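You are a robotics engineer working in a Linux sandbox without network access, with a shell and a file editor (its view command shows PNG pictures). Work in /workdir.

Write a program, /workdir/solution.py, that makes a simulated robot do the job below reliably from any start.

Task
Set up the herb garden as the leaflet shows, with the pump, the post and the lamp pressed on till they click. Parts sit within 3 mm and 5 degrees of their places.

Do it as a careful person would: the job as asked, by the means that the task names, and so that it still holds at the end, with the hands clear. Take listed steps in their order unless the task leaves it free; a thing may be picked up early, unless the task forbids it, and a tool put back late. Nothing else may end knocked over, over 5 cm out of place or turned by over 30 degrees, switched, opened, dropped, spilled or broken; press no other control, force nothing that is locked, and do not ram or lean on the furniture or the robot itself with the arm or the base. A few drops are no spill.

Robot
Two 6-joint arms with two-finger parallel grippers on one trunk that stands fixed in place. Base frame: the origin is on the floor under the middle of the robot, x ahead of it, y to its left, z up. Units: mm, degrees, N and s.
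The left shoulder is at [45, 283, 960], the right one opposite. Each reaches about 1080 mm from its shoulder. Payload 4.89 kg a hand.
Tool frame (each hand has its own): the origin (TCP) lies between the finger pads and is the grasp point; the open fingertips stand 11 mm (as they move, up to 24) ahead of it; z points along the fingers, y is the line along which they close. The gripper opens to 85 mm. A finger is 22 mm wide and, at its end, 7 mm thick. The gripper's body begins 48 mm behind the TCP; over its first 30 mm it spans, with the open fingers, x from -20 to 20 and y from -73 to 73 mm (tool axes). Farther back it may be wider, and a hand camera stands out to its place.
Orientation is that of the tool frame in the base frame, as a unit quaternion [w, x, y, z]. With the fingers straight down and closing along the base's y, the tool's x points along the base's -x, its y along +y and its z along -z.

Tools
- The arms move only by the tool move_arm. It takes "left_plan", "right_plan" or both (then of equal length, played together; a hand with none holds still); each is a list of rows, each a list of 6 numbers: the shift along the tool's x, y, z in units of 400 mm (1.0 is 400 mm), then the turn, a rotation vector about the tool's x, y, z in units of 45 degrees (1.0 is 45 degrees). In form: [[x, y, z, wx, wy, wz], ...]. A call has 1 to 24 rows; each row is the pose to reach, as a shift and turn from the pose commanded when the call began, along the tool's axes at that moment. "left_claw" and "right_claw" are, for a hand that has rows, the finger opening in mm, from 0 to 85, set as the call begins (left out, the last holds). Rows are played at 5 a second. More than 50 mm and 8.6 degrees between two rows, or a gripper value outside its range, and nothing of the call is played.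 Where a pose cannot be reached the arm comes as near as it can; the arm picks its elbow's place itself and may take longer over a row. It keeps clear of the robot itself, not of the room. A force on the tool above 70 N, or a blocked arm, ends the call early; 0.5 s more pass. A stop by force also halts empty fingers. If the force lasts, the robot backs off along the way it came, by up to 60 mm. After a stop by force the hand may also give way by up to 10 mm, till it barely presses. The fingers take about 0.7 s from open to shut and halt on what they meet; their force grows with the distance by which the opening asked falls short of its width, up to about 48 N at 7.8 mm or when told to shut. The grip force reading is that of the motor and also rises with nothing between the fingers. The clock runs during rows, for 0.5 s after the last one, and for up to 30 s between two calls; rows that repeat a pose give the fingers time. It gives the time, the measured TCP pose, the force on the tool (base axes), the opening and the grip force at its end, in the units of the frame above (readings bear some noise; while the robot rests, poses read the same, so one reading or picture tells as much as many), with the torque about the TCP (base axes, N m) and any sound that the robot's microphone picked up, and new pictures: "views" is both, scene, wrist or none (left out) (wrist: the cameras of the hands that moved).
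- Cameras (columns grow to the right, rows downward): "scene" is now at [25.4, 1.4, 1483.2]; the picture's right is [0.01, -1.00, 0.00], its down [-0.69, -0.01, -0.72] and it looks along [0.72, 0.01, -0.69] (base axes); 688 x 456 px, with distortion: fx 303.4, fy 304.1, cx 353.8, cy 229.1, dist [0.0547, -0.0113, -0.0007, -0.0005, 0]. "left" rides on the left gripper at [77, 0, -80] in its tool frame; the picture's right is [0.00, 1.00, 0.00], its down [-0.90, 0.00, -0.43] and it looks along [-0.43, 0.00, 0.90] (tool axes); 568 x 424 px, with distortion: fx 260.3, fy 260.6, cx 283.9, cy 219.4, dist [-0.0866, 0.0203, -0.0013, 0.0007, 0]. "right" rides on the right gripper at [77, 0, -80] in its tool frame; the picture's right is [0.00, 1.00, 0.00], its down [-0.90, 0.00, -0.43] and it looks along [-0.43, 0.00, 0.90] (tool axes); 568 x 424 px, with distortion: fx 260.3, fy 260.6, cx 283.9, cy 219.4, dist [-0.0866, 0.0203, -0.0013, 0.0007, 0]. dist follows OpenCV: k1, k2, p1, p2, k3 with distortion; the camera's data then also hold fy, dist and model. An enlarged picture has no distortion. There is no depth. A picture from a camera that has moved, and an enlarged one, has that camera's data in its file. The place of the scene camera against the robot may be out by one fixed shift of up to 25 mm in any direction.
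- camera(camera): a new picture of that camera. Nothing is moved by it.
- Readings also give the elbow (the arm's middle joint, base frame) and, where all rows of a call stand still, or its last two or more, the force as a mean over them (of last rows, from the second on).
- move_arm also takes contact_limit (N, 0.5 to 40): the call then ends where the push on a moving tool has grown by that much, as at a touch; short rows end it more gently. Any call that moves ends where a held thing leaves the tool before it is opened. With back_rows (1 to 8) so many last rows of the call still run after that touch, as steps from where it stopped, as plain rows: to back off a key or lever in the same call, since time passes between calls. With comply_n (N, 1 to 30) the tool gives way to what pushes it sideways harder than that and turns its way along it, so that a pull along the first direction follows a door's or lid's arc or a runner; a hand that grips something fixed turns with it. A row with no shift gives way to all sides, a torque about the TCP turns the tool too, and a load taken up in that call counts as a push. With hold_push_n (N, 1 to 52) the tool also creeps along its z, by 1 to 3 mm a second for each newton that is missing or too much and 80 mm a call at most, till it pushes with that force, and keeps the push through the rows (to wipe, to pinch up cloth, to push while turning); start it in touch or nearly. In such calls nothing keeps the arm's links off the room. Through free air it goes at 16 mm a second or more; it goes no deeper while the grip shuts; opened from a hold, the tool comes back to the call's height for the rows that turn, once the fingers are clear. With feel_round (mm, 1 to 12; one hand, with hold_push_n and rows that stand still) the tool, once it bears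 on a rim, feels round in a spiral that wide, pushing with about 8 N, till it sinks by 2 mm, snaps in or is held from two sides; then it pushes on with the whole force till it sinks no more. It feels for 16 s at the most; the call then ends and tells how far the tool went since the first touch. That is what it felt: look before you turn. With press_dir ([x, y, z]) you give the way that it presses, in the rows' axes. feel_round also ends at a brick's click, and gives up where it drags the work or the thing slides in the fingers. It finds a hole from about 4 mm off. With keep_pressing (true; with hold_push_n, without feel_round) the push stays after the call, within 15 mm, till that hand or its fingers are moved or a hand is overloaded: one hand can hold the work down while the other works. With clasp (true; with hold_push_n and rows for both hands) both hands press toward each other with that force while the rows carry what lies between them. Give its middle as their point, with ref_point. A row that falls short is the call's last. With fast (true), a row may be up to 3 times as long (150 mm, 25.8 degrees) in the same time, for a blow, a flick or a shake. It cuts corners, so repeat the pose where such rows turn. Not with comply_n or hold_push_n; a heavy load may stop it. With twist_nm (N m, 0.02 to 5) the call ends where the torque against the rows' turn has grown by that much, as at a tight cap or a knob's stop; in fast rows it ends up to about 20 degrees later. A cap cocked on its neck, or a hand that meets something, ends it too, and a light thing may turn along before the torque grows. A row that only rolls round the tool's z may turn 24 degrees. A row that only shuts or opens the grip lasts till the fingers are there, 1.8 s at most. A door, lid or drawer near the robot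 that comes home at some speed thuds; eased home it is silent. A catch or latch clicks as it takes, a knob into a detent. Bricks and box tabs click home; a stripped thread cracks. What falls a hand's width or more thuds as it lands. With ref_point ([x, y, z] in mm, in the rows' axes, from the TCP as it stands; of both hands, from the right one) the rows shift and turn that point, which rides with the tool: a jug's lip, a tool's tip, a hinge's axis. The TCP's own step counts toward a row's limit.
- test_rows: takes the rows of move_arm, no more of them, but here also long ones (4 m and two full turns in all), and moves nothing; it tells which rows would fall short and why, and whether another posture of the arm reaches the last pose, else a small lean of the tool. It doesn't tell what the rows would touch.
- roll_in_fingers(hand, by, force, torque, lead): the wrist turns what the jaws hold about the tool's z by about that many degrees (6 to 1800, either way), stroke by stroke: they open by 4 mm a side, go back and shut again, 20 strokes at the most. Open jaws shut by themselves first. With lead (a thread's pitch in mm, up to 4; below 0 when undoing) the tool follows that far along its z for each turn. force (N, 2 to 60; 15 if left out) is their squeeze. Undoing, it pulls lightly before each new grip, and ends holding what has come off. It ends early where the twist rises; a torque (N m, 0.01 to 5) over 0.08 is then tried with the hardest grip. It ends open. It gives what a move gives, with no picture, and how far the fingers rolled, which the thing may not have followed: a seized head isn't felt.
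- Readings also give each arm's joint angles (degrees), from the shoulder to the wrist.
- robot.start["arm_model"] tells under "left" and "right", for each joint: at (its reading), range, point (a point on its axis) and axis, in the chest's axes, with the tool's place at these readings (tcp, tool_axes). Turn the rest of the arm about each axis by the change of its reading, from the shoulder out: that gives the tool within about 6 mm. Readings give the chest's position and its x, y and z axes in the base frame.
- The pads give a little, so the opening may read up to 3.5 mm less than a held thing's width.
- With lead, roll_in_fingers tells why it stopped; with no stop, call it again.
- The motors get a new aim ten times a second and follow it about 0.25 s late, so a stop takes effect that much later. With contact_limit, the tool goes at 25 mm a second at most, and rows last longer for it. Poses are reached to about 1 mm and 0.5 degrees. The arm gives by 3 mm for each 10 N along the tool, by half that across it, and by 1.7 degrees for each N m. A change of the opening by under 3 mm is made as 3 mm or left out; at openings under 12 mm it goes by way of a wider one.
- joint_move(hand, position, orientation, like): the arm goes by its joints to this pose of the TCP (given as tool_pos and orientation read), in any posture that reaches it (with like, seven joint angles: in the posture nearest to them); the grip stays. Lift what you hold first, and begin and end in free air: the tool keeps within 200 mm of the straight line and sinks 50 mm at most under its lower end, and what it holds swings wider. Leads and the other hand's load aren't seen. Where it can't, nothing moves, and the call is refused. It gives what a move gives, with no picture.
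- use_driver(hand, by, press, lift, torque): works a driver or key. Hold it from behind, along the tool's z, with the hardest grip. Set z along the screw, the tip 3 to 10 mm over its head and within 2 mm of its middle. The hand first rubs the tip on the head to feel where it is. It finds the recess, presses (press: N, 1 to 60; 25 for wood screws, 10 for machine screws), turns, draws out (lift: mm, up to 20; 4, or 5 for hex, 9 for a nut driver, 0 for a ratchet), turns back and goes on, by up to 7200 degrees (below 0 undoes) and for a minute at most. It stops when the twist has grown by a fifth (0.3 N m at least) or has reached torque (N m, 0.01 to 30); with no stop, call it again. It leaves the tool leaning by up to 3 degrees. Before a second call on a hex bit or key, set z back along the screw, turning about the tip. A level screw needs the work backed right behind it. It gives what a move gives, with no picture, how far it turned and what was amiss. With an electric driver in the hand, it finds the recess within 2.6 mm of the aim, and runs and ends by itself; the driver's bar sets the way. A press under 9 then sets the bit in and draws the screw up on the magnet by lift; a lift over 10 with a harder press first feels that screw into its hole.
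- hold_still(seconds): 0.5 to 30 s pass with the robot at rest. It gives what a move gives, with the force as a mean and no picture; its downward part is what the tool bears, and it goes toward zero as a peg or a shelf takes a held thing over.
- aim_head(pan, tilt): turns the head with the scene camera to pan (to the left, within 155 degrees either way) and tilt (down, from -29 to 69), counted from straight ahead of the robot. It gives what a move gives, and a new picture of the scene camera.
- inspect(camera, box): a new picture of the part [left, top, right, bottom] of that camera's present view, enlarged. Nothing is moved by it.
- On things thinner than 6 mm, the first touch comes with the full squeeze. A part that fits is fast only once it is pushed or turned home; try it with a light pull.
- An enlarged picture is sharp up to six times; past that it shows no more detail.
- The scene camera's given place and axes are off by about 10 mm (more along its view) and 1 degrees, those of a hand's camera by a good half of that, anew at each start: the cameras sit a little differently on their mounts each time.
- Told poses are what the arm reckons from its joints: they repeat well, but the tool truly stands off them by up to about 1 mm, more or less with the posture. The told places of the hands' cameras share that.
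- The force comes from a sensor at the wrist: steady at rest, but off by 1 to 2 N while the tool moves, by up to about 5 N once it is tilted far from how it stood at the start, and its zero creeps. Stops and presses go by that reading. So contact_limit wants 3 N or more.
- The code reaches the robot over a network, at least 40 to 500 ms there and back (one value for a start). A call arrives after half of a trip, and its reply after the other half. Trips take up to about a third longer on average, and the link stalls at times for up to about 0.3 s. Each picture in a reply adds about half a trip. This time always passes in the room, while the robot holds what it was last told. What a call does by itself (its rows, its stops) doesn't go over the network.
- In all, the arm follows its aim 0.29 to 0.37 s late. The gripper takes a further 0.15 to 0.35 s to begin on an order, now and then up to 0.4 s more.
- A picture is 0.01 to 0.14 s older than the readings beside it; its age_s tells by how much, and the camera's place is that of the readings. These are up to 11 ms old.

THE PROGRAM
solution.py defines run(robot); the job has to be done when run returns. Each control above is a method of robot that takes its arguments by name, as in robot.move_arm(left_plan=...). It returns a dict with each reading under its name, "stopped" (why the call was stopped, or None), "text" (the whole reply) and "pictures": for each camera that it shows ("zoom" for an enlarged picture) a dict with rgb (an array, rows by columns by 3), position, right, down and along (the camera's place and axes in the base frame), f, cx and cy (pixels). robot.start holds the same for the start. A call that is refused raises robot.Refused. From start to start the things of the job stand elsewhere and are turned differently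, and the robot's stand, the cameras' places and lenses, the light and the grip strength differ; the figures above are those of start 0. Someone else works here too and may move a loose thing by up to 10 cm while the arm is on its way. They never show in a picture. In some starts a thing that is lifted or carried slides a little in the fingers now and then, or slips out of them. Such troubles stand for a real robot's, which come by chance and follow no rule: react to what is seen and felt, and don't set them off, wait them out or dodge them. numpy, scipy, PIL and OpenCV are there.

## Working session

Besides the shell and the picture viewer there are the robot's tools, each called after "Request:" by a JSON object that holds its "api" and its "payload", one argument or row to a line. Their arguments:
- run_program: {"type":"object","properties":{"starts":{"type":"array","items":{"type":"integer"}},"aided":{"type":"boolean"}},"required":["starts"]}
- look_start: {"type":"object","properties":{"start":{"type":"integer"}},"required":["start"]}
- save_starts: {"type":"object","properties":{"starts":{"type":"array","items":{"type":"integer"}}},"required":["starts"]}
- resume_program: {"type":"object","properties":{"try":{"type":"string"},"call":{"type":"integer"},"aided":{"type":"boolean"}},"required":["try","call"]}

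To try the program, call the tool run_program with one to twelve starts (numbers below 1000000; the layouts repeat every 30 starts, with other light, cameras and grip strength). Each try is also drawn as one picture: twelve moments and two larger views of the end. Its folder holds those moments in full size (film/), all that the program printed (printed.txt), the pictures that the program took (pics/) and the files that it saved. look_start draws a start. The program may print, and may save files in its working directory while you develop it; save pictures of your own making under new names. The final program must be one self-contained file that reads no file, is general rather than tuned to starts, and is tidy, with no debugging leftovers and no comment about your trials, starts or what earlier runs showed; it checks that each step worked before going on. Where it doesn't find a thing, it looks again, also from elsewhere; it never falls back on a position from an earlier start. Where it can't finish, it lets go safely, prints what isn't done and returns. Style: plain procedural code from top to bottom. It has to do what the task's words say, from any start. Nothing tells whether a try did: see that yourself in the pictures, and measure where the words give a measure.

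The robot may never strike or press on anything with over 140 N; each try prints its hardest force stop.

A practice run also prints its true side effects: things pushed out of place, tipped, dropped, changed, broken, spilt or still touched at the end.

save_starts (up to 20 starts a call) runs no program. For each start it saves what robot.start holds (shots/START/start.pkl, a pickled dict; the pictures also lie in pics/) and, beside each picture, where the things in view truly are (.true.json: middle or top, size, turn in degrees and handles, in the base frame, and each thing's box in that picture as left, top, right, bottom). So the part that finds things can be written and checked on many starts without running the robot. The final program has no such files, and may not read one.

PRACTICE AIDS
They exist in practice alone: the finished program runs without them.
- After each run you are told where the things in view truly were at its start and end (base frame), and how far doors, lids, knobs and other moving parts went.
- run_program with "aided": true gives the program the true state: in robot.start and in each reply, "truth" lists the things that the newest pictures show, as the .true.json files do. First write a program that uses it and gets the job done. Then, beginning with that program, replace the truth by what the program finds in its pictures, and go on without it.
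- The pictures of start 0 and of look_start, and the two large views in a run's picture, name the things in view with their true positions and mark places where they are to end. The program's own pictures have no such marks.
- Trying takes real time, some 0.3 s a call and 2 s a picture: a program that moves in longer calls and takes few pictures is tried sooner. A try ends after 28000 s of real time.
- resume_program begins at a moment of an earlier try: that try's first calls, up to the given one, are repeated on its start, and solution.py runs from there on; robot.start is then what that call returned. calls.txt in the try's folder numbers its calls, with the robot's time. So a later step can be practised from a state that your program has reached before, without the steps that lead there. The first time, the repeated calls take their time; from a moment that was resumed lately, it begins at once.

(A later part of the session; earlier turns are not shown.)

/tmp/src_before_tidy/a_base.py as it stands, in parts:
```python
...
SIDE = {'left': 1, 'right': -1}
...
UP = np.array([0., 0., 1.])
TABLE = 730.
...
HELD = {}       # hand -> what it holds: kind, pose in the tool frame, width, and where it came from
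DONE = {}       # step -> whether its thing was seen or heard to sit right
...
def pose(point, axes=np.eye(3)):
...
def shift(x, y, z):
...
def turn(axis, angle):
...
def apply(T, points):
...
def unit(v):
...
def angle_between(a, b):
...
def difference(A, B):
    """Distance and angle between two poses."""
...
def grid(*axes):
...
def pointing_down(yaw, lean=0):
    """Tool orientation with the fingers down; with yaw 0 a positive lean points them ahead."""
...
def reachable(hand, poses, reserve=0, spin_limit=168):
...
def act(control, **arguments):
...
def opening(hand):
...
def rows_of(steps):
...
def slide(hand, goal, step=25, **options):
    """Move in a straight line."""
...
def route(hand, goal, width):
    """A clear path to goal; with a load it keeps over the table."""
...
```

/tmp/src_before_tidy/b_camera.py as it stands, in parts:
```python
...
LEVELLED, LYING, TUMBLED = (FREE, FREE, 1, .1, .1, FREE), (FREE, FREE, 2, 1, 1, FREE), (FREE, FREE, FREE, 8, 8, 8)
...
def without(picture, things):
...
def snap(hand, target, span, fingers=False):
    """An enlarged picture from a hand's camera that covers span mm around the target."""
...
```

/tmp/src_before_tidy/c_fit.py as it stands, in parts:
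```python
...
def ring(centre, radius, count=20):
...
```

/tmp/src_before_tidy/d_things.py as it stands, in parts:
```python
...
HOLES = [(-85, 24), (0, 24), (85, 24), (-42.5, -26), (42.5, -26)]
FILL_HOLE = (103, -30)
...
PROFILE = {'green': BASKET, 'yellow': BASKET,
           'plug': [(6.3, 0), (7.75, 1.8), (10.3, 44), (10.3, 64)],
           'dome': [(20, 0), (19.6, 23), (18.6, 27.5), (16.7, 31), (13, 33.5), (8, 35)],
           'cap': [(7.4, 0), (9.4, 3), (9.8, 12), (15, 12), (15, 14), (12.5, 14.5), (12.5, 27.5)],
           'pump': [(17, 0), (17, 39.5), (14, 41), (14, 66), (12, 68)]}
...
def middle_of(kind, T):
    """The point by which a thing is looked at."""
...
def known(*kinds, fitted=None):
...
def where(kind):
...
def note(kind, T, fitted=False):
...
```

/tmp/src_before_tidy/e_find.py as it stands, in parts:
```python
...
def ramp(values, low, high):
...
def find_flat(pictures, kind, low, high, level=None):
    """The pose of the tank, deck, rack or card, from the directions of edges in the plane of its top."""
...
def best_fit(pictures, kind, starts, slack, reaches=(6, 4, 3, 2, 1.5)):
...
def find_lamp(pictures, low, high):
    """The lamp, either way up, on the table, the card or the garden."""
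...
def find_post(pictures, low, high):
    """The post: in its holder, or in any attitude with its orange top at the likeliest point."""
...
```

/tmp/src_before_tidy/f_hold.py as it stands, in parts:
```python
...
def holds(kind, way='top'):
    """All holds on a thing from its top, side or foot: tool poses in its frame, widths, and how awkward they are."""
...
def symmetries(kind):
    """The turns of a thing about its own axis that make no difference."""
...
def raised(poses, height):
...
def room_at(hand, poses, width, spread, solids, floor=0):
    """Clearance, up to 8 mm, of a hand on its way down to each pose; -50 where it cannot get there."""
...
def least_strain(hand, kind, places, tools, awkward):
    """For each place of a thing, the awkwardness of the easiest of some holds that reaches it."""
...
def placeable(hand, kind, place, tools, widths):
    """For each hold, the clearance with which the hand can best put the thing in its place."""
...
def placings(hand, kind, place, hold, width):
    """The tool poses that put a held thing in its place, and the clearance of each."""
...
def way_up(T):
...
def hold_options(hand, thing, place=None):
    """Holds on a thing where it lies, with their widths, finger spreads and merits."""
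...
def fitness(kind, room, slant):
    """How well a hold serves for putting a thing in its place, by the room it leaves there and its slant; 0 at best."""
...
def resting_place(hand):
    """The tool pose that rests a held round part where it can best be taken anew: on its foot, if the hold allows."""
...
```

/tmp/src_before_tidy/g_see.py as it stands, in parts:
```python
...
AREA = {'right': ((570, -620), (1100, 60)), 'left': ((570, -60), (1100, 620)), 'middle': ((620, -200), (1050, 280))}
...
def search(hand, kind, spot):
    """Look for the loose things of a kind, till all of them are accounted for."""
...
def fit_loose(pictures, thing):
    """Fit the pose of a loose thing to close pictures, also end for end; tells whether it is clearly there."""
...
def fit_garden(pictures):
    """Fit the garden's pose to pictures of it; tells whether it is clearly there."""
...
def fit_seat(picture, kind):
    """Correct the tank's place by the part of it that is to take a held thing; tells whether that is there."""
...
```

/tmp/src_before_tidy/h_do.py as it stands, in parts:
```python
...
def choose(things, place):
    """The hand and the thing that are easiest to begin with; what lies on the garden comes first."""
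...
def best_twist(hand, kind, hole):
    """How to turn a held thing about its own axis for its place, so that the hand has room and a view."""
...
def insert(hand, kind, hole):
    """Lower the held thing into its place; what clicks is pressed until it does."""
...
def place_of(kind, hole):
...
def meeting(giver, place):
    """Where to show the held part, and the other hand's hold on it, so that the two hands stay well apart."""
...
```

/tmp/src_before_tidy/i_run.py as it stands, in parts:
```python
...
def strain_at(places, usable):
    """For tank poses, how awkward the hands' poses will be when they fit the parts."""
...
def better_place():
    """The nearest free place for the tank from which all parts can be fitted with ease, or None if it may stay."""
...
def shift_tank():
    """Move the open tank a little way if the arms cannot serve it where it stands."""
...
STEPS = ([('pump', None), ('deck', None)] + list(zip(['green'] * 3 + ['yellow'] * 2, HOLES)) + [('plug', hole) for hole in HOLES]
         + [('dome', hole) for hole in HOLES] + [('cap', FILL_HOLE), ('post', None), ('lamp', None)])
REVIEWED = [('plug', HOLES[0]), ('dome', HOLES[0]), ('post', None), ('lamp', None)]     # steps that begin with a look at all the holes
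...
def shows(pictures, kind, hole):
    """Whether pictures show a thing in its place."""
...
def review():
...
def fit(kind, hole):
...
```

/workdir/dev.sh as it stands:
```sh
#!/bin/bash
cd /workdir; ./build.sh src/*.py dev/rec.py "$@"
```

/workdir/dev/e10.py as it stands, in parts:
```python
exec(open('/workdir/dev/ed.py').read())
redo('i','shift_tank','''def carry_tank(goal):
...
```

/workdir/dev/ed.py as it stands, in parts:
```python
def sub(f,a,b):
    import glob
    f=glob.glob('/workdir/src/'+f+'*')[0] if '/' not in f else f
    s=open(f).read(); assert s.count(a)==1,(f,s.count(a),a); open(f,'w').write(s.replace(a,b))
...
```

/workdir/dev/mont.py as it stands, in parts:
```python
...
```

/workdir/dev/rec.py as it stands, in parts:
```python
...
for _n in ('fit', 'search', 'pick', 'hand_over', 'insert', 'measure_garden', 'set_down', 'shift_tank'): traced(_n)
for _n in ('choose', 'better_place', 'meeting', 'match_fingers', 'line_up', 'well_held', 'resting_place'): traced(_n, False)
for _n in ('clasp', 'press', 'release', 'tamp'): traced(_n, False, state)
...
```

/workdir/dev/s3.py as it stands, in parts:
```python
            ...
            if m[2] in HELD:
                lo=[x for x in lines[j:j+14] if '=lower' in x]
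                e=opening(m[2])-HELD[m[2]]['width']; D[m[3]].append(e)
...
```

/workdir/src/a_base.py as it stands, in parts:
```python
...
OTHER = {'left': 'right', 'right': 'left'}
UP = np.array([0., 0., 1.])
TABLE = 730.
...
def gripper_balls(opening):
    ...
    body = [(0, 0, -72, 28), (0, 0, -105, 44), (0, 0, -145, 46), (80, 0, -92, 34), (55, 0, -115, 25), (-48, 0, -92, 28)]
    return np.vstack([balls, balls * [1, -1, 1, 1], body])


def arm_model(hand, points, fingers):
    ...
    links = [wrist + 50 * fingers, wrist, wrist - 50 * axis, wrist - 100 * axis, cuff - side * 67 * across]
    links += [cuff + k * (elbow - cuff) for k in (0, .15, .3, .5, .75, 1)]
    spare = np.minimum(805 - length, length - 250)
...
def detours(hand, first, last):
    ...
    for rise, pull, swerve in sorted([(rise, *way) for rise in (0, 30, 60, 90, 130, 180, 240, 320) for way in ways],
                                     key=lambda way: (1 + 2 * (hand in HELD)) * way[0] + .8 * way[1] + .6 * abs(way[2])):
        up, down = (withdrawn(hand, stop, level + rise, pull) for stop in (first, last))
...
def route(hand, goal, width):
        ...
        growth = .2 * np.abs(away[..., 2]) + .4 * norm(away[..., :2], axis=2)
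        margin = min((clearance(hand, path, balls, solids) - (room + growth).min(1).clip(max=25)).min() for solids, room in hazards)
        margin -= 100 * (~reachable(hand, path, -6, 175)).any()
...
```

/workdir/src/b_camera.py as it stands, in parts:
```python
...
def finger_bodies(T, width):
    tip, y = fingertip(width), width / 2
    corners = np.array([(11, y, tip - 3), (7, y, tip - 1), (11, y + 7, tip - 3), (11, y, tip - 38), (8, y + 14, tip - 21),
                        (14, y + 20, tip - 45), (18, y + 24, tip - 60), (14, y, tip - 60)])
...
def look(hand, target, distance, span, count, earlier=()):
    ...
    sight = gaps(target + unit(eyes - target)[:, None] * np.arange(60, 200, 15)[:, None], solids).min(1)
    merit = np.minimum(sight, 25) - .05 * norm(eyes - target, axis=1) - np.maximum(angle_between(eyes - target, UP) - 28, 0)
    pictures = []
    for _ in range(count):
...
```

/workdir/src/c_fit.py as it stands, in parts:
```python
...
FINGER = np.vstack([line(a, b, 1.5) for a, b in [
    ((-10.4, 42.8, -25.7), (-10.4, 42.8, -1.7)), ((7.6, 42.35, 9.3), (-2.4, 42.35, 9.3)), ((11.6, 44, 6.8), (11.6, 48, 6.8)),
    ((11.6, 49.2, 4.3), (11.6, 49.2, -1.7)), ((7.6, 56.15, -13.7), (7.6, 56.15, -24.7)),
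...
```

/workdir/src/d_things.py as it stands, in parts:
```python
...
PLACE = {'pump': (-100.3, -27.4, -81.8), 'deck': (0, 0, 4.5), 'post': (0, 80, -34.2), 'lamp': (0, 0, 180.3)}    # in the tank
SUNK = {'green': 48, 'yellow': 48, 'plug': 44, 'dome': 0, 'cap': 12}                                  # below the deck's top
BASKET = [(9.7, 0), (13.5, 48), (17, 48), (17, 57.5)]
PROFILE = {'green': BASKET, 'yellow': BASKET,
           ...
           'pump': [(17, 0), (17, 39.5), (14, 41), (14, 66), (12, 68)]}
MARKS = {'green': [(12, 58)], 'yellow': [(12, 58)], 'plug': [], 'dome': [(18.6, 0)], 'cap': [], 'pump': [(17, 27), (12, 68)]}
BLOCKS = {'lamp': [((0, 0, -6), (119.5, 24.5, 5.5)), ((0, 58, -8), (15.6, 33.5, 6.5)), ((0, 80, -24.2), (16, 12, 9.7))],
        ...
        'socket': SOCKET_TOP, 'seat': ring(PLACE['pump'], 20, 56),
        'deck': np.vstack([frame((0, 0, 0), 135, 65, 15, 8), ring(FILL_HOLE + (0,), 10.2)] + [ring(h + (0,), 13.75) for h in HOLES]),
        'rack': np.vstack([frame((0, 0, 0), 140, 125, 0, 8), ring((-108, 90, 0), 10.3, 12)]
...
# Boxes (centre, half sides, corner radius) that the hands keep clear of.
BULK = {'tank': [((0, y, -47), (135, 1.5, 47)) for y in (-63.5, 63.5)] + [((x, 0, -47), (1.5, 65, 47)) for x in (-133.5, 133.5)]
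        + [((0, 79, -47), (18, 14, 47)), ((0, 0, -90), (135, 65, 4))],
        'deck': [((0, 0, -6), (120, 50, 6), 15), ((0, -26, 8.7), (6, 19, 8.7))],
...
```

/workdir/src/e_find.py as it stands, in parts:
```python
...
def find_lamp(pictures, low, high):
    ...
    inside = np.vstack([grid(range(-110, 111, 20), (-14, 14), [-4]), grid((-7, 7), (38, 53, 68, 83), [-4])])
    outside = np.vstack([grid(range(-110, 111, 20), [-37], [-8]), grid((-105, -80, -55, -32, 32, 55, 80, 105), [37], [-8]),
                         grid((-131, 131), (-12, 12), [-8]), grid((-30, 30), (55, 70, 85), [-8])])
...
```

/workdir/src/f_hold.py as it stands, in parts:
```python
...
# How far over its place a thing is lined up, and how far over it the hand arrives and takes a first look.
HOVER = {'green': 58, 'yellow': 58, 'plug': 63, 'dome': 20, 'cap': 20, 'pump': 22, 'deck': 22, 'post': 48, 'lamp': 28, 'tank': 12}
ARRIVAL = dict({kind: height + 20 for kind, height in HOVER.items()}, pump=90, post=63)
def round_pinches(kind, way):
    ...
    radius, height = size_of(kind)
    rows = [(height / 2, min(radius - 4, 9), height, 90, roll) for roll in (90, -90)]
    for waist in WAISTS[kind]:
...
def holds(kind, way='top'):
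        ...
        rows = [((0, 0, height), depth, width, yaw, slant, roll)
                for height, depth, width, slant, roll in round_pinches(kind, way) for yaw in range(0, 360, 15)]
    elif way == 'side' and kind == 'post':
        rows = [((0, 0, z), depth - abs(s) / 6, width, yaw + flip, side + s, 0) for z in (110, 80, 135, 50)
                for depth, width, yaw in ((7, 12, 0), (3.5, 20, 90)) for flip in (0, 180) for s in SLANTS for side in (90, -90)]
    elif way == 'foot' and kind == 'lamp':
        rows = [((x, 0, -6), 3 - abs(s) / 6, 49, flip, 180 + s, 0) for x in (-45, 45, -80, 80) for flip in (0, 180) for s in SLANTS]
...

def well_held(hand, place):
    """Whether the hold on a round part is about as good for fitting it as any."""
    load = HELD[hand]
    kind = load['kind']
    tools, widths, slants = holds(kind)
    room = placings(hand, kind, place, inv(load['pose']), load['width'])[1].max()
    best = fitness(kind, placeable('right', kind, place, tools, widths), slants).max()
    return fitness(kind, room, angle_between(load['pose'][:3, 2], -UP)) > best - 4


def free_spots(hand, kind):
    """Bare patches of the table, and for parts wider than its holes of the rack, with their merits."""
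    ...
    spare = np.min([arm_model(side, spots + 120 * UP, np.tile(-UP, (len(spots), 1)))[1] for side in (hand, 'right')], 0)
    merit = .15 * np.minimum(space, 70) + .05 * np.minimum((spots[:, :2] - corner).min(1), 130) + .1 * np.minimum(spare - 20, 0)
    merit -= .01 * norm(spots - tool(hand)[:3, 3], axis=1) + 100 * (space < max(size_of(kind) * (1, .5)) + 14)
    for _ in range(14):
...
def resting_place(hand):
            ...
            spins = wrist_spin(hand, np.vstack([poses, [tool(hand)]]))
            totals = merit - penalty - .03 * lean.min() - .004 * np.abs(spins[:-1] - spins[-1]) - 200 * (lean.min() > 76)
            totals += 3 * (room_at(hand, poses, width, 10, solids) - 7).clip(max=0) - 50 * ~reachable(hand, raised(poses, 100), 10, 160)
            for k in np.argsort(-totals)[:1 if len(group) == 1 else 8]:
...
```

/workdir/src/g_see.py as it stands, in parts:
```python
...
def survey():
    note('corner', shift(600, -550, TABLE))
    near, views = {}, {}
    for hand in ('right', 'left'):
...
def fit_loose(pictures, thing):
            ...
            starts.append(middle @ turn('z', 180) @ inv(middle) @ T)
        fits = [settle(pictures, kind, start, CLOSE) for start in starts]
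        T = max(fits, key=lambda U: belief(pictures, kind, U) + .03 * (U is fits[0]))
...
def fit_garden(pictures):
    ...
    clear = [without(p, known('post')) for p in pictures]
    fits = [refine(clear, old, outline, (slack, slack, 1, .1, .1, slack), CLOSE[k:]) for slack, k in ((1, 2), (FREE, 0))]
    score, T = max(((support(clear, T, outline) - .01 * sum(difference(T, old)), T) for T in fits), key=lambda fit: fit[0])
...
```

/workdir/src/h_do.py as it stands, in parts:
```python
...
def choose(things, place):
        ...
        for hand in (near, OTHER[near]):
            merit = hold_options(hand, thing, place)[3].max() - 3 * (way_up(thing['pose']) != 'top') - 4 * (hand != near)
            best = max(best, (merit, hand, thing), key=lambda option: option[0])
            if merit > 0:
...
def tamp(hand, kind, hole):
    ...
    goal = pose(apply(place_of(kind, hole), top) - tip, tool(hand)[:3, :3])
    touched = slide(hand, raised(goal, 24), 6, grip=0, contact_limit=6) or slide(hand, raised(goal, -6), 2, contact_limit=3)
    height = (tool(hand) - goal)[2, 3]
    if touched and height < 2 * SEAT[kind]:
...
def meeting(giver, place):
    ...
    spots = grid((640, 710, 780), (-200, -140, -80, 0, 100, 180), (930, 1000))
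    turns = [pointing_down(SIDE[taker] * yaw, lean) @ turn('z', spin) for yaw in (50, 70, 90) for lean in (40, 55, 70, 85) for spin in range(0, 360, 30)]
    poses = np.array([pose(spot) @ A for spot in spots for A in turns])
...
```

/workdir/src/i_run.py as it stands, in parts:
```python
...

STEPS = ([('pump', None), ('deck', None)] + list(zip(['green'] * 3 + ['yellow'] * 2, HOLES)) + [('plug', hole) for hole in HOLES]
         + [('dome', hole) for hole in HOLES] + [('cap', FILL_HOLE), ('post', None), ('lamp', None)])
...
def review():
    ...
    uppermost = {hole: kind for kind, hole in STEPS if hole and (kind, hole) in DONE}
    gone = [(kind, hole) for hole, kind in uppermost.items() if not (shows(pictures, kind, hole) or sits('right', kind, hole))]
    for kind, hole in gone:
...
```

```bash
cd /workdir; cat > /tmp/e.py <<'E'
import glob
def br(f, line, before, indent):
    """break the given line before a fragment"""
    f=glob.glob('/workdir/src/'+f+'*')[0]; EDITS.setdefault(f,[]).append((line,before,indent))
def put(f,line,text):
    f=glob.glob('/workdir/src/'+f+'*')[0]; EDITS.setdefault(f,[]).append((line,None,text))
EDITS={}
put('a',254,"""    options = [(rise, *way) for rise in (0, 30, 60, 90, 130, 180, 240, 320) for way in ways]
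    options.sort(key=lambda way: (1 + 2 * (hand in HELD)) * way[0] + .8 * way[1] + .6 * abs(way[2]))""")
put('a',255,"    for rise, pull, swerve in options:")
br('a',273,"for solids, room","min(")
br('b',35,"f=shot","dict(")
put('b',58,"    corners = np.array([(11, y, tip - 3), (7, y, tip - 1), (11, y + 7, tip - 3), (11, y, tip - 38),")
put('b',59,"                        (8, y + 14, tip - 21), (14, y + 20, tip - 45), (18, y + 24, tip - 60), (14, y, tip - 60)])")
put('b',112,"""    merit = np.minimum(sight, 25) - .05 * norm(eyes - target, axis=1)
    merit -= np.maximum(angle_between(eyes - target, UP) - 28, 0)""")
put('c',7,"""    shares = (np.arange(count)[:, None] + .5) / count
    return np.c_[start + shares * (end - start), np.tile(unit(end - start), (count, 1))]""")
put('c',28,"    ((-10.4, 42.8, -25.7), (-10.4, 42.8, -1.7)), ((7.6, 42.35, 9.3), (-2.4, 42.35, 9.3)),")
put('c',29,"    ((11.6, 44, 6.8), (11.6, 48, 6.8)), ((11.6, 49.2, 4.3), (11.6, 49.2, -1.7)),")
put('c',30,"    ((7.6, 56.15, -13.7), (7.6, 56.15, -24.7)), ((-10.4, 43.3, -27.2), (-10.4, 44.7, -27.2))]])")
put('c',47,"""    peaks = (middle > before) * (middle >= after) * (middle < 99)
    merit = np.sqrt(middle) * peaks * np.exp(-.5 * (steps[2:-2] / reach) ** 2)""")
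put('c',49,"""    bend = np.minimum((before - 2 * middle + after)[best], -1e-6)
    offsets = steps[2:-2][best[1]] + .25 * (before - after)[best] / bend""")
put('d',13,"""# Places in the tank's frame, and how far a part's foot ends below the deck's top.
PLACE = {'pump': (-100.3, -27.4, -81.8), 'deck': (0, 0, 4.5), 'post': (0, 80, -34.2), 'lamp': (0, 0, 180.3)}""")
put('d',14,"""SUNK = {'green': 48, 'yellow': 48, 'plug': 44, 'dome': 0, 'cap': 12}
# Shapes: radius and height along a round part and of circles that show on it, boxes, and the edges of flat tops.""")
br('d',21,"'pump'","MARKS = {")
br('d',28,"+ [ring(h","np.vstack(")
put('d',33,"""BULK = {'tank': [((0, y, -47), (135, 1.5, 47)) for y in (-63.5, 63.5)]
        + [((x, 0, -47), (1.5, 65, 47)) for x in (-133.5, 133.5)]""")
put('d',85,"""                ends = [centre + np.insert(signs, axis, end) * half for end in (-1, 1)]
                rows.append(line(*ends, min(half[axis] / 4, 4)))""")
put('e',24,"""                'yellow': (ramp(blue, -.12, -.3) * ramp(green + .25 * blue, -.03, .03)
                           * ramp(green + .45 * blue, .2, .1)),""")
put('e',28,"""                'pump': (np.maximum(ramp(blue, .5, .8), ramp(blue, 0, .12) * ramp(light, -.55, -.85))
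                         * ramp(green, .1, .03)),""")
put('e',48,"""    cells = grid(np.arange(-edge, nx + edge), np.arange(-edge, ny + edge), [0])
    floor = cells.reshape(nx + 2 * edge, -1, 3) * cell + [*low, 0]""")
put('e',52,"""        offsets = np.round(points / [cell, cell, 4]).astype(int) + [edge, edge, 0]
        for (i, j, z), weight in zip(offsets, weights.tolist()):""")
put('e',64,'''    """A layer function: how well the pictures, at least so many of them, agree that points have a kind's colour."""''')
put('e',67,"""        views = np.maximum(np.isfinite(values).sum(0), min(len(pictures), least))
        return ((np.nansum(values, 0) / views) ** 2).astype('f4')""")
br('e',121,"grid((-105","np.vstack([")
put('e',146,"""        step = np.minimum(norm(middle - left, axis=2), norm(middle - right, axis=2))
        ridge += np.nan_to_num(step.clip(max=2), nan=.5).mean(1)""")
put('f',6,"# Heights on a round part: of the fingertips in a hold from the top, with their rise for a slant, and of side holds.")
br('f',10,"'pump'","HOVER = {")
put('f',43,"""                for depth, width, yaw in ((7, 12, 0), (3.5, 20, 90))
                for flip in (0, 180) for s in SLANTS for side in (90, -90)]""")
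br('f',45,"for x in","rows = [")
put('f',52,"                for flip in (0, 180) for s in SLANTS if kind != 'post' or s > -20]     # its foot has to stay in view")
put('f',61,"""        passing = .7 * awkward + 15 * (tools[:, 2, 0] > 0)
        awkward = np.select([passes, stands & (np.abs(slants) < 75)], [passing, 35], 80)""")
put('f',71,"""    centres, radii = apply(giving, mine[:, :3]), theirs[:, 3:] + mine[:, 3]
    return np.array([(norm(apply(hold, theirs[:, :3])[:, None] - centres, axis=2) - radii).min() for hold in tools])""")
put('f',72,None)
put('f',85,"""    step = 15 if kind in PROFILE else 180 if kind == 'post' else 360
    return np.array([turn('z', yaw) for yaw in range(0, 360, step)])""")
put('f',195,"""    merit = .15 * np.minimum(space, 70) + .05 * np.minimum((spots[:, :2] - corner).min(1), 130)
    merit += .1 * np.minimum(spare - 20, 0)""")
put('f',209,"""            rests = shift(*spot[:2], 0) @ np.array(group)[:, None] @ symmetries(kind)
            poses = (rests @ inv(load['pose'])).reshape(-1, 4, 4)""")
put('f',213,"""            totals = merit - penalty - .03 * lean.min() - .004 * np.abs(spins[:-1] - spins[-1])
            totals += 3 * (room_at(hand, poses, width, 10, solids) - 7).clip(max=0)""")
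put('f',214,"            totals -= 200 * (lean.min() > 76) + 50 * ~reachable(hand, raised(poses, 100), 10, 160)")
put('g',25,"""    leaflet = ((980, 40, 830), -20 * SIDE[hand], 35, 520)
    for target, yaw, lean, distance in [(middle, *view) for view in views] + [leaflet]:""")
put('g',70,'''    """Renew the pose of a thing that is not round; it counts as lost unless over a least share of its edges shows."""''')
put('g',115,"""    in_order = known('leaflet') + known('post', *PROFILE, fitted=True)
    return [without(p, in_order) for p in pictures], spot[:2] - 160, spot[:2] + 160""")
put('g',147,"""    old_score = best_fit(pictures, 'rack', [rack], (1, 1, 1, .1, .1, .3))[1]
    if score > max(.4, old_score + .15) and sum(difference(T, rack)) > 4:""")
put('g',168,"""        post = (4, 4, 1, .5, .5, 4) if T[2, 2] > .99 else (6, 6, 4, 2, 2, 6)
        slack = {'deck': LYING, 'lamp': TUMBLED, 'post': post}[kind]""")
br('g',199,"for slack, k","fits = [")
br('g',200,"key=lambda","max(")
put('h',36,"""            merit = hold_options(hand, thing, place)[3].max()
            merit -= 3 * (way_up(thing['pose']) != 'top') + 4 * (hand != near)""")
put('h',46,'''    """Go above the best hold on a thing, if wary after a look from around. Returns pose, width and spread, or None."""''')
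put('h',58,"""    pictures.append(snap(hand, middle_of(kind, before), 200))
    if fit_loose(pictures, thing) and before[:3, 2] @ thing['pose'][:3, 2] > 0:""")
put('h',84,"""    rows = rows_of(np.array([step] * 7))
    act('move_arm', **{hand + '_plan': rows}, hold_push_n=force, press_dir=down.tolist(), **options)""")
put('h',89,'''    """Press harder and harder, till a click or a depth, making up for the arm's give. Returns the height reached."""''')
put('h',112,"""    effort = .004 * np.abs(spins - now) + .03 * np.maximum(np.abs(spins) - 130, 0)
    k = np.argmax(np.minimum(room, 6) + .15 * view - effort)""")
put('h',128,'''    """Bring the held thing just over its place by what the camera shows. Returns the tool's pose for the place."""''')
put('h',145,"""        hidden = kind == 'lamp'     # it covers the whole garden
        seen = hidden or (fit_seat(picture, kind) if kind == 'deck' else fit_garden([picture]))""")
put('h',199,"""    touched = slide(hand, raised(goal, 24), 6, grip=0, contact_limit=6)
    touched = touched or slide(hand, raised(goal, -6), 2, contact_limit=3)""")
br('h',252,"for yaw in","turns = [")
put('h',263,"""        lean = np.maximum(angle_between(near[:, :3, 2], -UP), angle_between(poses[:, :3, 2], -UP))
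        merit = ease[k] + safety - .1 * lean""")
br('h',268,"key=lambda","max(")
put('i',9,"""    tools, awkward = tools[::24], awkward[::24]
    strains += [least_strain(hand, 'pump', places @ pose(PLACE['pump']), tools, awkward) - 12 for hand in SIDE]""")
put('i',10,"    holes = [least_strain('right', 'green', places @ shift(*hole, -44), tools, awkward) for hole in HOLES + [FILL_HOLE]]")
br('i',17,"for k in","np.array([")
put('i',92,"STEPS = ([('pump', None), ('deck', None)] + list(zip(['green'] * 3 + ['yellow'] * 2, HOLES))")
put('i',93,"""         + [('plug', hole) for hole in HOLES] + [('dome', hole) for hole in HOLES]
         + [('cap', FILL_HOLE), ('post', None), ('lamp', None)])""")
put('i',94,"REVIEWED = [('plug', HOLES[0]), ('dome', HOLES[0]), ('post', None), ('lamp', None)]     # these begin with a review")
put('i',99,'''    """Look whether the deck lies level on the rim; the tank may have been drawn along. Returns its pose, or None."""''')
br('i',187,"if not (shows","gone = [")
put('i',206,"                if spot is not None and norm((spot - place_of(kind, hole)[:3, 3])[:2]) < 10:    # it may have gone in")
for f,eds in EDITS.items():
    L=open(f).read().split('\n')
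    for line,before,arg in eds:
        s=L[line-1]
        if before is None: L[line-1]=arg
        else:
            k=s.index(before); L[line-1]=s[:k].rstrip()+'\n'+' '*(s.index(arg)+len(arg))+s[k:]
    open(f,'w').write('\n'.join(l for l in L if l is not None))
exec(open('/workdir/dev/ed.py').read())
redo('f','well_held','''
def well_held(hand, place):
    """Whether a round part sits square between the jaws, in a hold that is about as good for fitting it as any."""
    load = HELD[hand]
    kind = load['kind']
    tools, widths, slants = holds(kind)
    room = placings(hand, kind, place, inv(load['pose']), load['width'])[1].max()
    best = fitness(kind, placeable('right', kind, place, tools, widths), slants).max()
    square = opening(hand) < load['width'] + 2
    return square and fitness(kind, room, angle_between(load['pose'][:3, 2], -UP)) > best - 4
''')
sub('g',"""    note('corner', shift(600, -550, TABLE))
""","""    \"\"\"Calibrate both hand cameras, and find everything on the table.\"\"\"
    note('corner', shift(600, -550, TABLE))     # a cautious limit for the arms until the table has been seen
""")
E
python3 /tmp/e.py; awk 'length>120{print FILENAME":"FNR": "$0}' src/*.py; diff -U0 /tmp/src_before_tidy src | grep -v '^@@\|^diff\|^---\|^+++' | cut -c1-125 | head -230
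```

```text
-    for rise, pull, swerve in sorted([(rise, *way) for rise in (0, 30, 60, 90, 130, 180, 240, 320) for way in ways],
-                                     key=lambda way: (1 + 2 * (hand in HELD)) * way[0] + .8 * way[1] + .6 * abs(way[2])):
+    options = [(rise, *way) for rise in (0, 30, 60, 90, 130, 180, 240, 320) for way in ways]
+    options.sort(key=lambda way: (1 + 2 * (hand in HELD)) * way[0] + .8 * way[1] + .6 * abs(way[2]))
+    for rise, pull, swerve in options:
-        margin = min((clearance(hand, path, balls, solids) - (room + growth).min(1).clip(max=25)).min() for solids, room in 
+        margin = min((clearance(hand, path, balls, solids) - (room + growth).min(1).clip(max=25)).min()
+                     for solids, room in hazards)
-    return dict(pixels_of(shot['rgb'].astype('f4')), hand=hand, tool=tool(hand), f=shot['f'], centre=np.array([shot['cx'], s
+    return dict(pixels_of(shot['rgb'].astype('f4')), hand=hand, tool=tool(hand),
+                f=shot['f'], centre=np.array([shot['cx'], shot['cy']]))
-    corners = np.array([(11, y, tip - 3), (7, y, tip - 1), (11, y + 7, tip - 3), (11, y, tip - 38), (8, y + 14, tip - 21),
-                        (14, y + 20, tip - 45), (18, y + 24, tip - 60), (14, y, tip - 60)])
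+    corners = np.array([(11, y, tip - 3), (7, y, tip - 1), (11, y + 7, tip - 3), (11, y, tip - 38),
+                        (8, y + 14, tip - 21), (14, y + 20, tip - 45), (18, y + 24, tip - 60), (14, y, tip - 60)])
-    merit = np.minimum(sight, 25) - .05 * norm(eyes - target, axis=1) - np.maximum(angle_between(eyes - target, UP) - 28, 0)
+    merit = np.minimum(sight, 25) - .05 * norm(eyes - target, axis=1)
+    merit -= np.maximum(angle_between(eyes - target, UP) - 28, 0)
-    return np.c_[start + (np.arange(count)[:, None] + .5) / count * (end - start), np.tile(unit(end - start), (count, 1))]
+    shares = (np.arange(count)[:, None] + .5) / count
+    return np.c_[start + shares * (end - start), np.tile(unit(end - start), (count, 1))]
-    ((-10.4, 42.8, -25.7), (-10.4, 42.8, -1.7)), ((7.6, 42.35, 9.3), (-2.4, 42.35, 9.3)), ((11.6, 44, 6.8), (11.6, 48, 6.8))
-    ((11.6, 49.2, 4.3), (11.6, 49.2, -1.7)), ((7.6, 56.15, -13.7), (7.6, 56.15, -24.7)),
-    ((-10.4, 43.3, -27.2), (-10.4, 44.7, -27.2))]])
+    ((-10.4, 42.8, -25.7), (-10.4, 42.8, -1.7)), ((7.6, 42.35, 9.3), (-2.4, 42.35, 9.3)),
+    ((11.6, 44, 6.8), (11.6, 48, 6.8)), ((11.6, 49.2, 4.3), (11.6, 49.2, -1.7)),
+    ((7.6, 56.15, -13.7), (7.6, 56.15, -24.7)), ((-10.4, 43.3, -27.2), (-10.4, 44.7, -27.2))]])
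-    merit = np.sqrt(middle) * (middle > before) * (middle >= after) * (middle < 99) * np.exp(-.5 * (steps[2:-2] / reach) ** 
+    peaks = (middle > before) * (middle >= after) * (middle < 99)
+    merit = np.sqrt(middle) * peaks * np.exp(-.5 * (steps[2:-2] / reach) ** 2)
-    offsets = steps[2:-2][best[1]] + .25 * (before - after)[best] / np.minimum((before - 2 * middle + after)[best], -1e-6)
+    bend = np.minimum((before - 2 * middle + after)[best], -1e-6)
+    offsets = steps[2:-2][best[1]] + .25 * (before - after)[best] / bend
-PLACE = {'pump': (-100.3, -27.4, -81.8), 'deck': (0, 0, 4.5), 'post': (0, 80, -34.2), 'lamp': (0, 0, 180.3)}    # in the tan
-SUNK = {'green': 48, 'yellow': 48, 'plug': 44, 'dome': 0, 'cap': 12}                                  # below the deck's top
+# Places in the tank's frame, and how far a part's foot ends below the deck's top.
+PLACE = {'pump': (-100.3, -27.4, -81.8), 'deck': (0, 0, 4.5), 'post': (0, 80, -34.2), 'lamp': (0, 0, 180.3)}
+SUNK = {'green': 48, 'yellow': 48, 'plug': 44, 'dome': 0, 'cap': 12}
+# Shapes: radius and height along a round part and of circles that show on it, boxes, and the edges of flat tops.
-MARKS = {'green': [(12, 58)], 'yellow': [(12, 58)], 'plug': [], 'dome': [(18.6, 0)], 'cap': [], 'pump': [(17, 27), (12, 68)]
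+MARKS = {'green': [(12, 58)], 'yellow': [(12, 58)], 'plug': [], 'dome': [(18.6, 0)], 'cap': [],
+         'pump': [(17, 27), (12, 68)]}
-        'deck': np.vstack([frame((0, 0, 0), 135, 65, 15, 8), ring(FILL_HOLE + (0,), 10.2)] + [ring(h + (0,), 13.75) for h in
+        'deck': np.vstack([frame((0, 0, 0), 135, 65, 15, 8), ring(FILL_HOLE + (0,), 10.2)]
+                          + [ring(h + (0,), 13.75) for h in HOLES]),
-BULK = {'tank': [((0, y, -47), (135, 1.5, 47)) for y in (-63.5, 63.5)] + [((x, 0, -47), (1.5, 65, 47)) for x in (-133.5, 133
+BULK = {'tank': [((0, y, -47), (135, 1.5, 47)) for y in (-63.5, 63.5)]
+        + [((x, 0, -47), (1.5, 65, 47)) for x in (-133.5, 133.5)]
-                rows.append(line(*(centre + np.insert(signs, axis, end) * half for end in (-1, 1)), min(half[axis] / 4, 4)))
+                ends = [centre + np.insert(signs, axis, end) * half for end in (-1, 1)]
+                rows.append(line(*ends, min(half[axis] / 4, 4)))
-                'yellow': ramp(blue, -.12, -.3) * ramp(green + .25 * blue, -.03, .03) * ramp(green + .45 * blue, .2, .1),
+                'yellow': (ramp(blue, -.12, -.3) * ramp(green + .25 * blue, -.03, .03)
+                           * ramp(green + .45 * blue, .2, .1)),
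-                'pump': np.maximum(ramp(blue, .5, .8), ramp(blue, 0, .12) * ramp(light, -.55, -.85)) * ramp(green, .1, .03),
+                'pump': (np.maximum(ramp(blue, .5, .8), ramp(blue, 0, .12) * ramp(light, -.55, -.85))
+                         * ramp(green, .1, .03)),
-    floor = grid(np.arange(-edge, nx + edge), np.arange(-edge, ny + edge), [0]).reshape(nx + 2 * edge, -1, 3) * cell + [*low
+    cells = grid(np.arange(-edge, nx + edge), np.arange(-edge, ny + edge), [0])
+    floor = cells.reshape(nx + 2 * edge, -1, 3) * cell + [*low, 0]
-        for (i, j, z), weight in zip(np.round(points / [cell, cell, 4]).astype(int) + [edge, edge, 0], weights.tolist()):
+        offsets = np.round(points / [cell, cell, 4]).astype(int) + [edge, edge, 0]
+        for (i, j, z), weight in zip(offsets, weights.tolist()):
-    """A layer function: how well the pictures, of which there should be at least so many, agree that points have a kind's c
+    """A layer function: how well the pictures, at least so many of them, agree that points have a kind's colour."""
-        return ((np.nansum(values, 0) / np.maximum(np.isfinite(values).sum(0), min(len(pictures), least))) ** 2).astype('f4'
+        views = np.maximum(np.isfinite(values).sum(0), min(len(pictures), least))
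+        return ((np.nansum(values, 0) / views) ** 2).astype('f4')
-    outside = np.vstack([grid(range(-110, 111, 20), [-37], [-8]), grid((-105, -80, -55, -32, 32, 55, 80, 105), [37], [-8]),
+    outside = np.vstack([grid(range(-110, 111, 20), [-37], [-8]),
+                         grid((-105, -80, -55, -32, 32, 55, 80, 105), [37], [-8]),
-        ridge += np.nan_to_num(np.minimum(norm(middle - left, axis=2), norm(middle - right, axis=2)).clip(max=2), nan=.5).me
+        step = np.minimum(norm(middle - left, axis=2), norm(middle - right, axis=2))
+        ridge += np.nan_to_num(step.clip(max=2), nan=.5).mean(1)
-# Heights on a round part: of the fingertips in a hold from the top (and their rise with its slant), of holds from the side.
+# Heights on a round part: of the fingertips in a hold from the top, with their rise for a slant, and of side holds.
-HOVER = {'green': 58, 'yellow': 58, 'plug': 63, 'dome': 20, 'cap': 20, 'pump': 22, 'deck': 22, 'post': 48, 'lamp': 28, 'tank
+HOVER = {'green': 58, 'yellow': 58, 'plug': 63, 'dome': 20, 'cap': 20,
+         'pump': 22, 'deck': 22, 'post': 48, 'lamp': 28, 'tank': 12}
-                for depth, width, yaw in ((7, 12, 0), (3.5, 20, 90)) for flip in (0, 180) for s in SLANTS for side in (90, -
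+                for depth, width, yaw in ((7, 12, 0), (3.5, 20, 90))
+                for flip in (0, 180) for s in SLANTS for side in (90, -90)]
-        rows = [((x, 0, -6), 3 - abs(s) / 6, 49, flip, 180 + s, 0) for x in (-45, 45, -80, 80) for flip in (0, 180) for s in
+        rows = [((x, 0, -6), 3 - abs(s) / 6, 49, flip, 180 + s, 0)
+                for x in (-45, 45, -80, 80) for flip in (0, 180) for s in SLANTS]
-                for flip in (0, 180) for s in SLANTS if kind != 'post' or s > -20]     # the post's foot has to stay in view
+                for flip in (0, 180) for s in SLANTS if kind != 'post' or s > -20]     # its foot has to stay in view
-        awkward = np.select([passes, stands & (np.abs(slants) < 75)], [.7 * awkward + 15 * (tools[:, 2, 0] > 0), 35], 80)
+        passing = .7 * awkward + 15 * (tools[:, 2, 0] > 0)
+        awkward = np.select([passes, stands & (np.abs(slants) < 75)], [passing, 35], 80)
-    return np.array([(norm(apply(hold, theirs[:, :3])[:, None] - apply(giving, mine[:, :3]), axis=2) - theirs[:, 3:] - mine[
-                     for hold in tools])
+    centres, radii = apply(giving, mine[:, :3]), theirs[:, 3:] + mine[:, 3]
+    return np.array([(norm(apply(hold, theirs[:, :3])[:, None] - centres, axis=2) - radii).min() for hold in tools])
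-    return np.array([turn('z', yaw) for yaw in range(0, 360, 15 if kind in PROFILE else 180 if kind == 'post' else 360)])
+    step = 15 if kind in PROFILE else 180 if kind == 'post' else 360
+    return np.array([turn('z', yaw) for yaw in range(0, 360, step)])
-    """Whether the hold on a round part is about as good for fitting it as any."""
+    """Whether a round part sits square between the jaws, in a hold that is about as good for fitting it as any."""
-    return fitness(kind, room, angle_between(load['pose'][:3, 2], -UP)) > best - 4
+    square = opening(hand) < load['width'] + 2
+    return square and fitness(kind, room, angle_between(load['pose'][:3, 2], -UP)) > best - 4
-    merit = .15 * np.minimum(space, 70) + .05 * np.minimum((spots[:, :2] - corner).min(1), 130) + .1 * np.minimum(spare - 20
+    merit = .15 * np.minimum(space, 70) + .05 * np.minimum((spots[:, :2] - corner).min(1), 130)
+    merit += .1 * np.minimum(spare - 20, 0)
-            poses = (shift(*spot[:2], 0) @ np.array(group)[:, None] @ symmetries(kind) @ inv(load['pose'])).reshape(-1, 4, 4
+            rests = shift(*spot[:2], 0) @ np.array(group)[:, None] @ symmetries(kind)
+            poses = (rests @ inv(load['pose'])).reshape(-1, 4, 4)
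-            totals = merit - penalty - .03 * lean.min() - .004 * np.abs(spins[:-1] - spins[-1]) - 200 * (lean.min() > 76)
-            totals += 3 * (room_at(hand, poses, width, 10, solids) - 7).clip(max=0) - 50 * ~reachable(hand, raised(poses, 10
+            totals = merit - penalty - .03 * lean.min() - .004 * np.abs(spins[:-1] - spins[-1])
+            totals += 3 * (room_at(hand, poses, width, 10, solids) - 7).clip(max=0)
+            totals -= 200 * (lean.min() > 76) + 50 * ~reachable(hand, raised(poses, 100), 10, 160)
-    for target, yaw, lean, distance in [(middle, *view) for view in views] + [((980, 40, 830), -20 * SIDE[hand], 35, 520)]:
+    leaflet = ((980, 40, 830), -20 * SIDE[hand], 35, 520)
+    for target, yaw, lean, distance in [(middle, *view) for view in views] + [leaflet]:
-    """Renew the pose of a thing that is not round; it counts as lost unless more than a least share of its edges shows."""
+    """Renew the pose of a thing that is not round; it counts as lost unless over a least share of its edges shows."""
-    note('corner', shift(600, -550, TABLE))
+    """Calibrate both hand cameras, and find everything on the table."""
+    note('corner', shift(600, -550, TABLE))     # a cautious limit for the arms until the table has been seen
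-    return [without(p, known('leaflet') + known('post', *PROFILE, fitted=True)) for p in pictures], spot[:2] - 160, spot[:2]
+    in_order = known('leaflet') + known('post', *PROFILE, fitted=True)
+    return [without(p, in_order) for p in pictures], spot[:2] - 160, spot[:2] + 160
-    if score > .4 and sum(difference(T, rack)) > 4 and best_fit(pictures, 'rack', [rack], (1, 1, 1, .1, .1, .3))[1] < score 
+    old_score = best_fit(pictures, 'rack', [rack], (1, 1, 1, .1, .1, .3))[1]
+    if score > max(.4, old_score + .15) and sum(difference(T, rack)) > 4:
-        slack = {'deck': LYING, 'lamp': TUMBLED, 'post': (4, 4, 1, .5, .5, 4) if T[2, 2] > .99 else (6, 6, 4, 2, 2, 6)}[kind
+        post = (4, 4, 1, .5, .5, 4) if T[2, 2] > .99 else (6, 6, 4, 2, 2, 6)
+        slack = {'deck': LYING, 'lamp': TUMBLED, 'post': post}[kind]
-    fits = [refine(clear, old, outline, (slack, slack, 1, .1, .1, slack), CLOSE[k:]) for slack, k in ((1, 2), (FREE, 0))]
-    score, T = max(((support(clear, T, outline) - .01 * sum(difference(T, old)), T) for T in fits), key=lambda fit: fit[0])
+    fits = [refine(clear, old, outline, (slack, slack, 1, .1, .1, slack), CLOSE[k:])
+            for slack, k in ((1, 2), (FREE, 0))]
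+    score, T = max(((support(clear, T, outline) - .01 * sum(difference(T, old)), T) for T in fits),
+                   key=lambda fit: fit[0])
-            merit = hold_options(hand, thing, place)[3].max() - 3 * (way_up(thing['pose']) != 'top') - 4 * (hand != near)
+            merit = hold_options(hand, thing, place)[3].max()
+            merit -= 3 * (way_up(thing['pose']) != 'top') + 4 * (hand != near)
-    """Go just above the best hold on a thing, if wary after a look from around. Returns pose, width and spread, or None."""
+    """Go above the best hold on a thing, if wary after a look from around. Returns pose, width and spread, or None."""
-    if fit_loose(pictures + [snap(hand, middle_of(kind, before), 200)], thing) and before[:3, 2] @ thing['pose'][:3, 2] > 0:
+    pictures.append(snap(hand, middle_of(kind, before), 200))
+    if fit_loose(pictures, thing) and before[:3, 2] @ thing['pose'][:3, 2] > 0:
-    act('move_arm', **{hand + '_plan': rows_of(np.array([step] * 7))}, hold_push_n=force, press_dir=down.tolist(), **options
+    rows = rows_of(np.array([step] * 7))
+    act('move_arm', **{hand + '_plan': rows}, hold_push_n=force, press_dir=down.tolist(), **options)
-    """Press harder and harder, till a click or down to a depth, and make up for the arm's giving way. Returns the height re
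+    """Press harder and harder, till a click or a depth, making up for the arm's give. Returns the height reached."""
-    k = np.argmax(np.minimum(room, 6) + .15 * view - .004 * np.abs(spins - now) - .03 * np.maximum(np.abs(spins) - 130, 0))
+    effort = .004 * np.abs(spins - now) + .03 * np.maximum(np.abs(spins) - 130, 0)
+    k = np.argmax(np.minimum(room, 6) + .15 * view - effort)
-    """Bring the held thing just over its place by what the hand's camera shows. Returns the tool's pose for the place."""
+    """Bring the held thing just over its place by what the camera shows. Returns the tool's pose for the place."""
-        seen = kind == 'lamp' or (fit_seat(picture, kind) if kind == 'deck' else fit_garden([picture]))     # the lamp hides
+        hidden = kind == 'lamp'     # it covers the whole garden
+        seen = hidden or (fit_seat(picture, kind) if kind == 'deck' else fit_garden([picture]))
-    touched = slide(hand, raised(goal, 24), 6, grip=0, contact_limit=6) or slide(hand, raised(goal, -6), 2, contact_limit=3)
+    touched = slide(hand, raised(goal, 24), 6, grip=0, contact_limit=6)
+    touched = touched or slide(hand, raised(goal, -6), 2, contact_limit=3)
-    turns = [pointing_down(SIDE[taker] * yaw, lean) @ turn('z', spin) for yaw in (50, 70, 90) for lean in (40, 55, 70, 85) f
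+    turns = [pointing_down(SIDE[taker] * yaw, lean) @ turn('z', spin)
+             for yaw in (50, 70, 90) for lean in (40, 55, 70, 85) for spin in range(0, 360, 30)]
-        merit = ease[k] + safety - .1 * np.maximum(angle_between(near[:, :3, 2], -UP), angle_between(poses[:, :3, 2], -UP))
+        lean = np.maximum(angle_between(near[:, :3, 2], -UP), angle_between(poses[:, :3, 2], -UP))
+        merit = ease[k] + safety - .1 * lean
-        best = max(best, (merit.max(), poses[merit.argmax()] @ load['pose'], tools[k], widths[k]), key=lambda option: option
+        best = max(best, (merit.max(), poses[merit.argmax()] @ load['pose'], tools[k], widths[k]),
+                   key=lambda option: option[0])
-    strains += [least_strain(hand, 'pump', places @ pose(PLACE['pump']), tools[::24], awkward[::24]) - 12 for hand in SIDE]
-    holes = [least_strain('right', 'green', places @ shift(*hole, -44), tools[::24], awkward[::24]) for hole in HOLES + [FIL
+    tools, awkward = tools[::24], awkward[::24]
+    strains += [least_strain(hand, 'pump', places @ pose(PLACE['pump']), tools, awkward) - 12 for hand in SIDE]
+    holes = [least_strain('right', 'green', places @ shift(*hole, -44), tools, awkward) for hole in HOLES + [FILL_HOLE]]
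-    return np.array([flat(start[:3, 3] + k * (goal - start)[:3, 3], yaw_of(start) + k * angle) for k in np.linspace(0, 1, 9)
+    return np.array([flat(start[:3, 3] + k * (goal - start)[:3, 3], yaw_of(start) + k * angle)
+                     for k in np.linspace(0, 1, 9)])
-STEPS = ([('pump', None), ('deck', None)] + list(zip(['green'] * 3 + ['yellow'] * 2, HOLES)) + [('plug', hole) for hole in H
-         + [('dome', hole) for hole in HOLES] + [('cap', FILL_HOLE), ('post', None), ('lamp', None)])
-REVIEWED = [('plug', HOLES[0]), ('dome', HOLES[0]), ('post', None), ('lamp', None)]     # steps that begin with a look at al
+STEPS = ([('pump', None), ('deck', None)] + list(zip(['green'] * 3 + ['yellow'] * 2, HOLES))
+         + [('plug', hole) for hole in HOLES] + [('dome', hole) for hole in HOLES]
+         + [('cap', FILL_HOLE), ('post', None), ('lamp', None)])
+REVIEWED = [('plug', HOLES[0]), ('dome', HOLES[0]), ('post', None), ('lamp', None)]     # these begin with a review
-    """Look whether the deck lies level on the rim, and follow the tank if it was drawn along. Returns its pose, or None."""
+    """Look whether the deck lies level on the rim; the tank may have been drawn along. Returns its pose, or None."""
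-    gone = [(kind, hole) for hole, kind in uppermost.items() if not (shows(pictures, kind, hole) or sits('right', kind, hole
+    gone = [(kind, hole) for hole, kind in uppermost.items()
+            if not (shows(pictures, kind, hole) or sits('right', kind, hole))]
-                if spot is not None and norm((spot - place_of(kind, hole)[:3, 3])[:2]) < 10:     # it may have dropped in
+                if spot is not None and norm((spot - place_of(kind, hole)[:3, 3])[:2]) < 10:    # it may have gone in
```

```bash
cd /workdir; export OMP_NUM_THREADS=1; cat > /tmp/e.py <<'E'
exec(open('/workdir/dev/ed.py').read())
redo('i','assemble','''
def ready_for(kind, hole):
    """Prepare the garden for a step; tells whether the earlier steps still hold."""
    try:
        if kind in ('pump', 'deck'):
            shift_tank()
        return (kind, hole) not in REVIEWED or review()
    except RuntimeError as trouble:
        print('Taking the garden as it stands, as', trouble)
        return True


def assemble():
    """Take the steps in their order."""
    for _ in range(2 * len(STEPS)):
        kind, hole = next(step for step in STEPS if step not in DONE)
        if ready_for(kind, hole):
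            fit(kind, hole)
        if len(DONE) == len(STEPS):
            return
    raise RuntimeError('parts keep leaving their places')
''')
E
python3 /tmp/e.py; ./dev.sh; cat dev/r2.py | head -30; cat > dev/s4.py <<'E'
# smoke test of the re-wrapped functions against the previous sources
exec(open('/workdir/dev/lib.py').read())
old={}
for f in sorted(glob.glob('/tmp/src_before_tidy/*.py')): exec(open(f).read(),old)
run='/workdir/runs/033_start127'; L=log(run)
def both(i,fn):
    out=[]
    for G in (globals(),old):
        import copy
        d=copy.deepcopy(L[i][2]); m,w,t,h=d['mem']; G['MOUNT'].update(m); G['WOOD'].update(w); G['THINGS'][:]=t; G['HELD'].clear(); G['HELD'].update(h); G['NOW'].update(d['state'],missed=[])
        out.append(eval(fn,G,dict(P=[dict(p,maps={}) for p in P])))
    try: a,b=(pickle.dumps(np.round(np.hstack([np.ravel(x) for x in (o if isinstance(o,(tuple,list)) else [o])]).astype(float),4)+0) for o in out); print(fn[:50],a==b)
    except Exception as e: print(fn[:50],out)
P=[shot(run,L,i) for i in range(2,13) if L[i][0]=='inspect'][1:5]
both(25,"find_round(P,'yellow',*AREA['right'],2)[0]")
both(25,"find_round(P,'pump',*AREA['right'],1)[0]")
both(25,"find_post(P,*AREA['right'])")
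both(25,"find_flat(P,'rack',(650,-430),(950,-130))")
both(25,"better_place() is None")
both(25,"strain_at(where('tank')[None],{k:(holds(k)[0],holds(k)[2]) for k in ('deck','post','lamp')})")
both(25,"hold_options('right',known('pump')[0],place_of('pump',None))")
both(25,"holds('post','side')+holds('lamp','foot')")
both(321,"resting_place('right')")
both(329,"route('right',shift(870,50,950)@pointing_down(20),25)")
both(329,"best_twist('right','cap',FILL_HOLE)")
both(329,"well_held('right',place_of('cap',FILL_HOLE))")
both(25,"choose(known('dome'),where('tank'))[1]['pose']")
P=[shot(run,L,i) for i in range(15,26) if L[i][0]=='inspect' and L[i][1]['camera']=='left'][1:4]
both(25,"find_lamp(P,(720,150),(1080,580))")
tx=open(run+'/trace.txt').read(); import re
i=int(re.search(r'(\d+) +\d+ +=meeting',tx)[1]); h=list(L[i][2]['mem'][3])[0]
both(i,"meeting(%r,place_of('pump',None))"%h)
E
python3 dev/s4.py 2>&1 | tail -20
```

```text
exec(open('/workdir/dev/replay.py').read().split("if __name__")[0])
_fp,_fr=find_perched,find_round
def find_round(p,k,*a):
    r=_fr(p,k,*a); OUT.append('%s:%s'%(k[:2],' '.join('%.2f'%s for _,s in r[:COUNT[k]+1]))); return r
def find_perched(p,k,*a):
    T,s=_fp(p,k,*a); OUT.append('PERCH(%.2f %s t%.0f)'%(s,middle_of(k,T).round(),angle_between(T[:3,2],UP))); return T,s
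for run in sys.argv[1:]:
    robot=Replay(run); THINGS.clear(); HELD.clear(); NOW.clear(); OUT=[]
    NOW.update(robot.start, robot=robot, sounds=[], missed=[]); MOUNT.update(left=DRAWN_MOUNT, right=DRAWN_MOUNT)
    try: survey()
    except AssertionError as e: print(run,'replay differs',e); continue
    print(run[-8:],len(THINGS),' '.join(o for o in OUT if o[:2] in('do','PE','pu')),flush=True)
Traceback (most recent call last):
  File "/workdir/dev/s4.py", line 15, in <module>
    both(25,"find_round(P,'yellow',*AREA['right'],2)[0]")
    ~~~~^^^^^^^^^^^^^^^^^^^^^^^^^^^^^^^^^^^^^^^^^^^^^^^^^
  File "/workdir/dev/s4.py", line 11, in both
    out.append(eval(fn,G,dict(P=[dict(p,maps={}) for p in P])))
               ~~~~^^^^^^^^^^^^^^^^^^^^^^^^^^^^^^^^^^^^^^^^^^^
  File "<string>", line 1, in <module>
  File "/workdir/src/e_find.py", line 247, in find_round
    levels = {level for spot in grid(*np.linspace(low, high, 7).T) for level in levels_at(spot)}
                                                                                ~~~~~~~~~^^^^^^
  File "/workdir/src/e_find.py", line 183, in levels_at
    seat = apply(where('tank'), PLACE['pump'])
                 ~~~~~^^^^^^^^
  File "/workdir/src/d_things.py", line 160, in where
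    return known(kind)[0]['pose']
           ~~~~~~~~~~~^^^
IndexError: list index out of range
```

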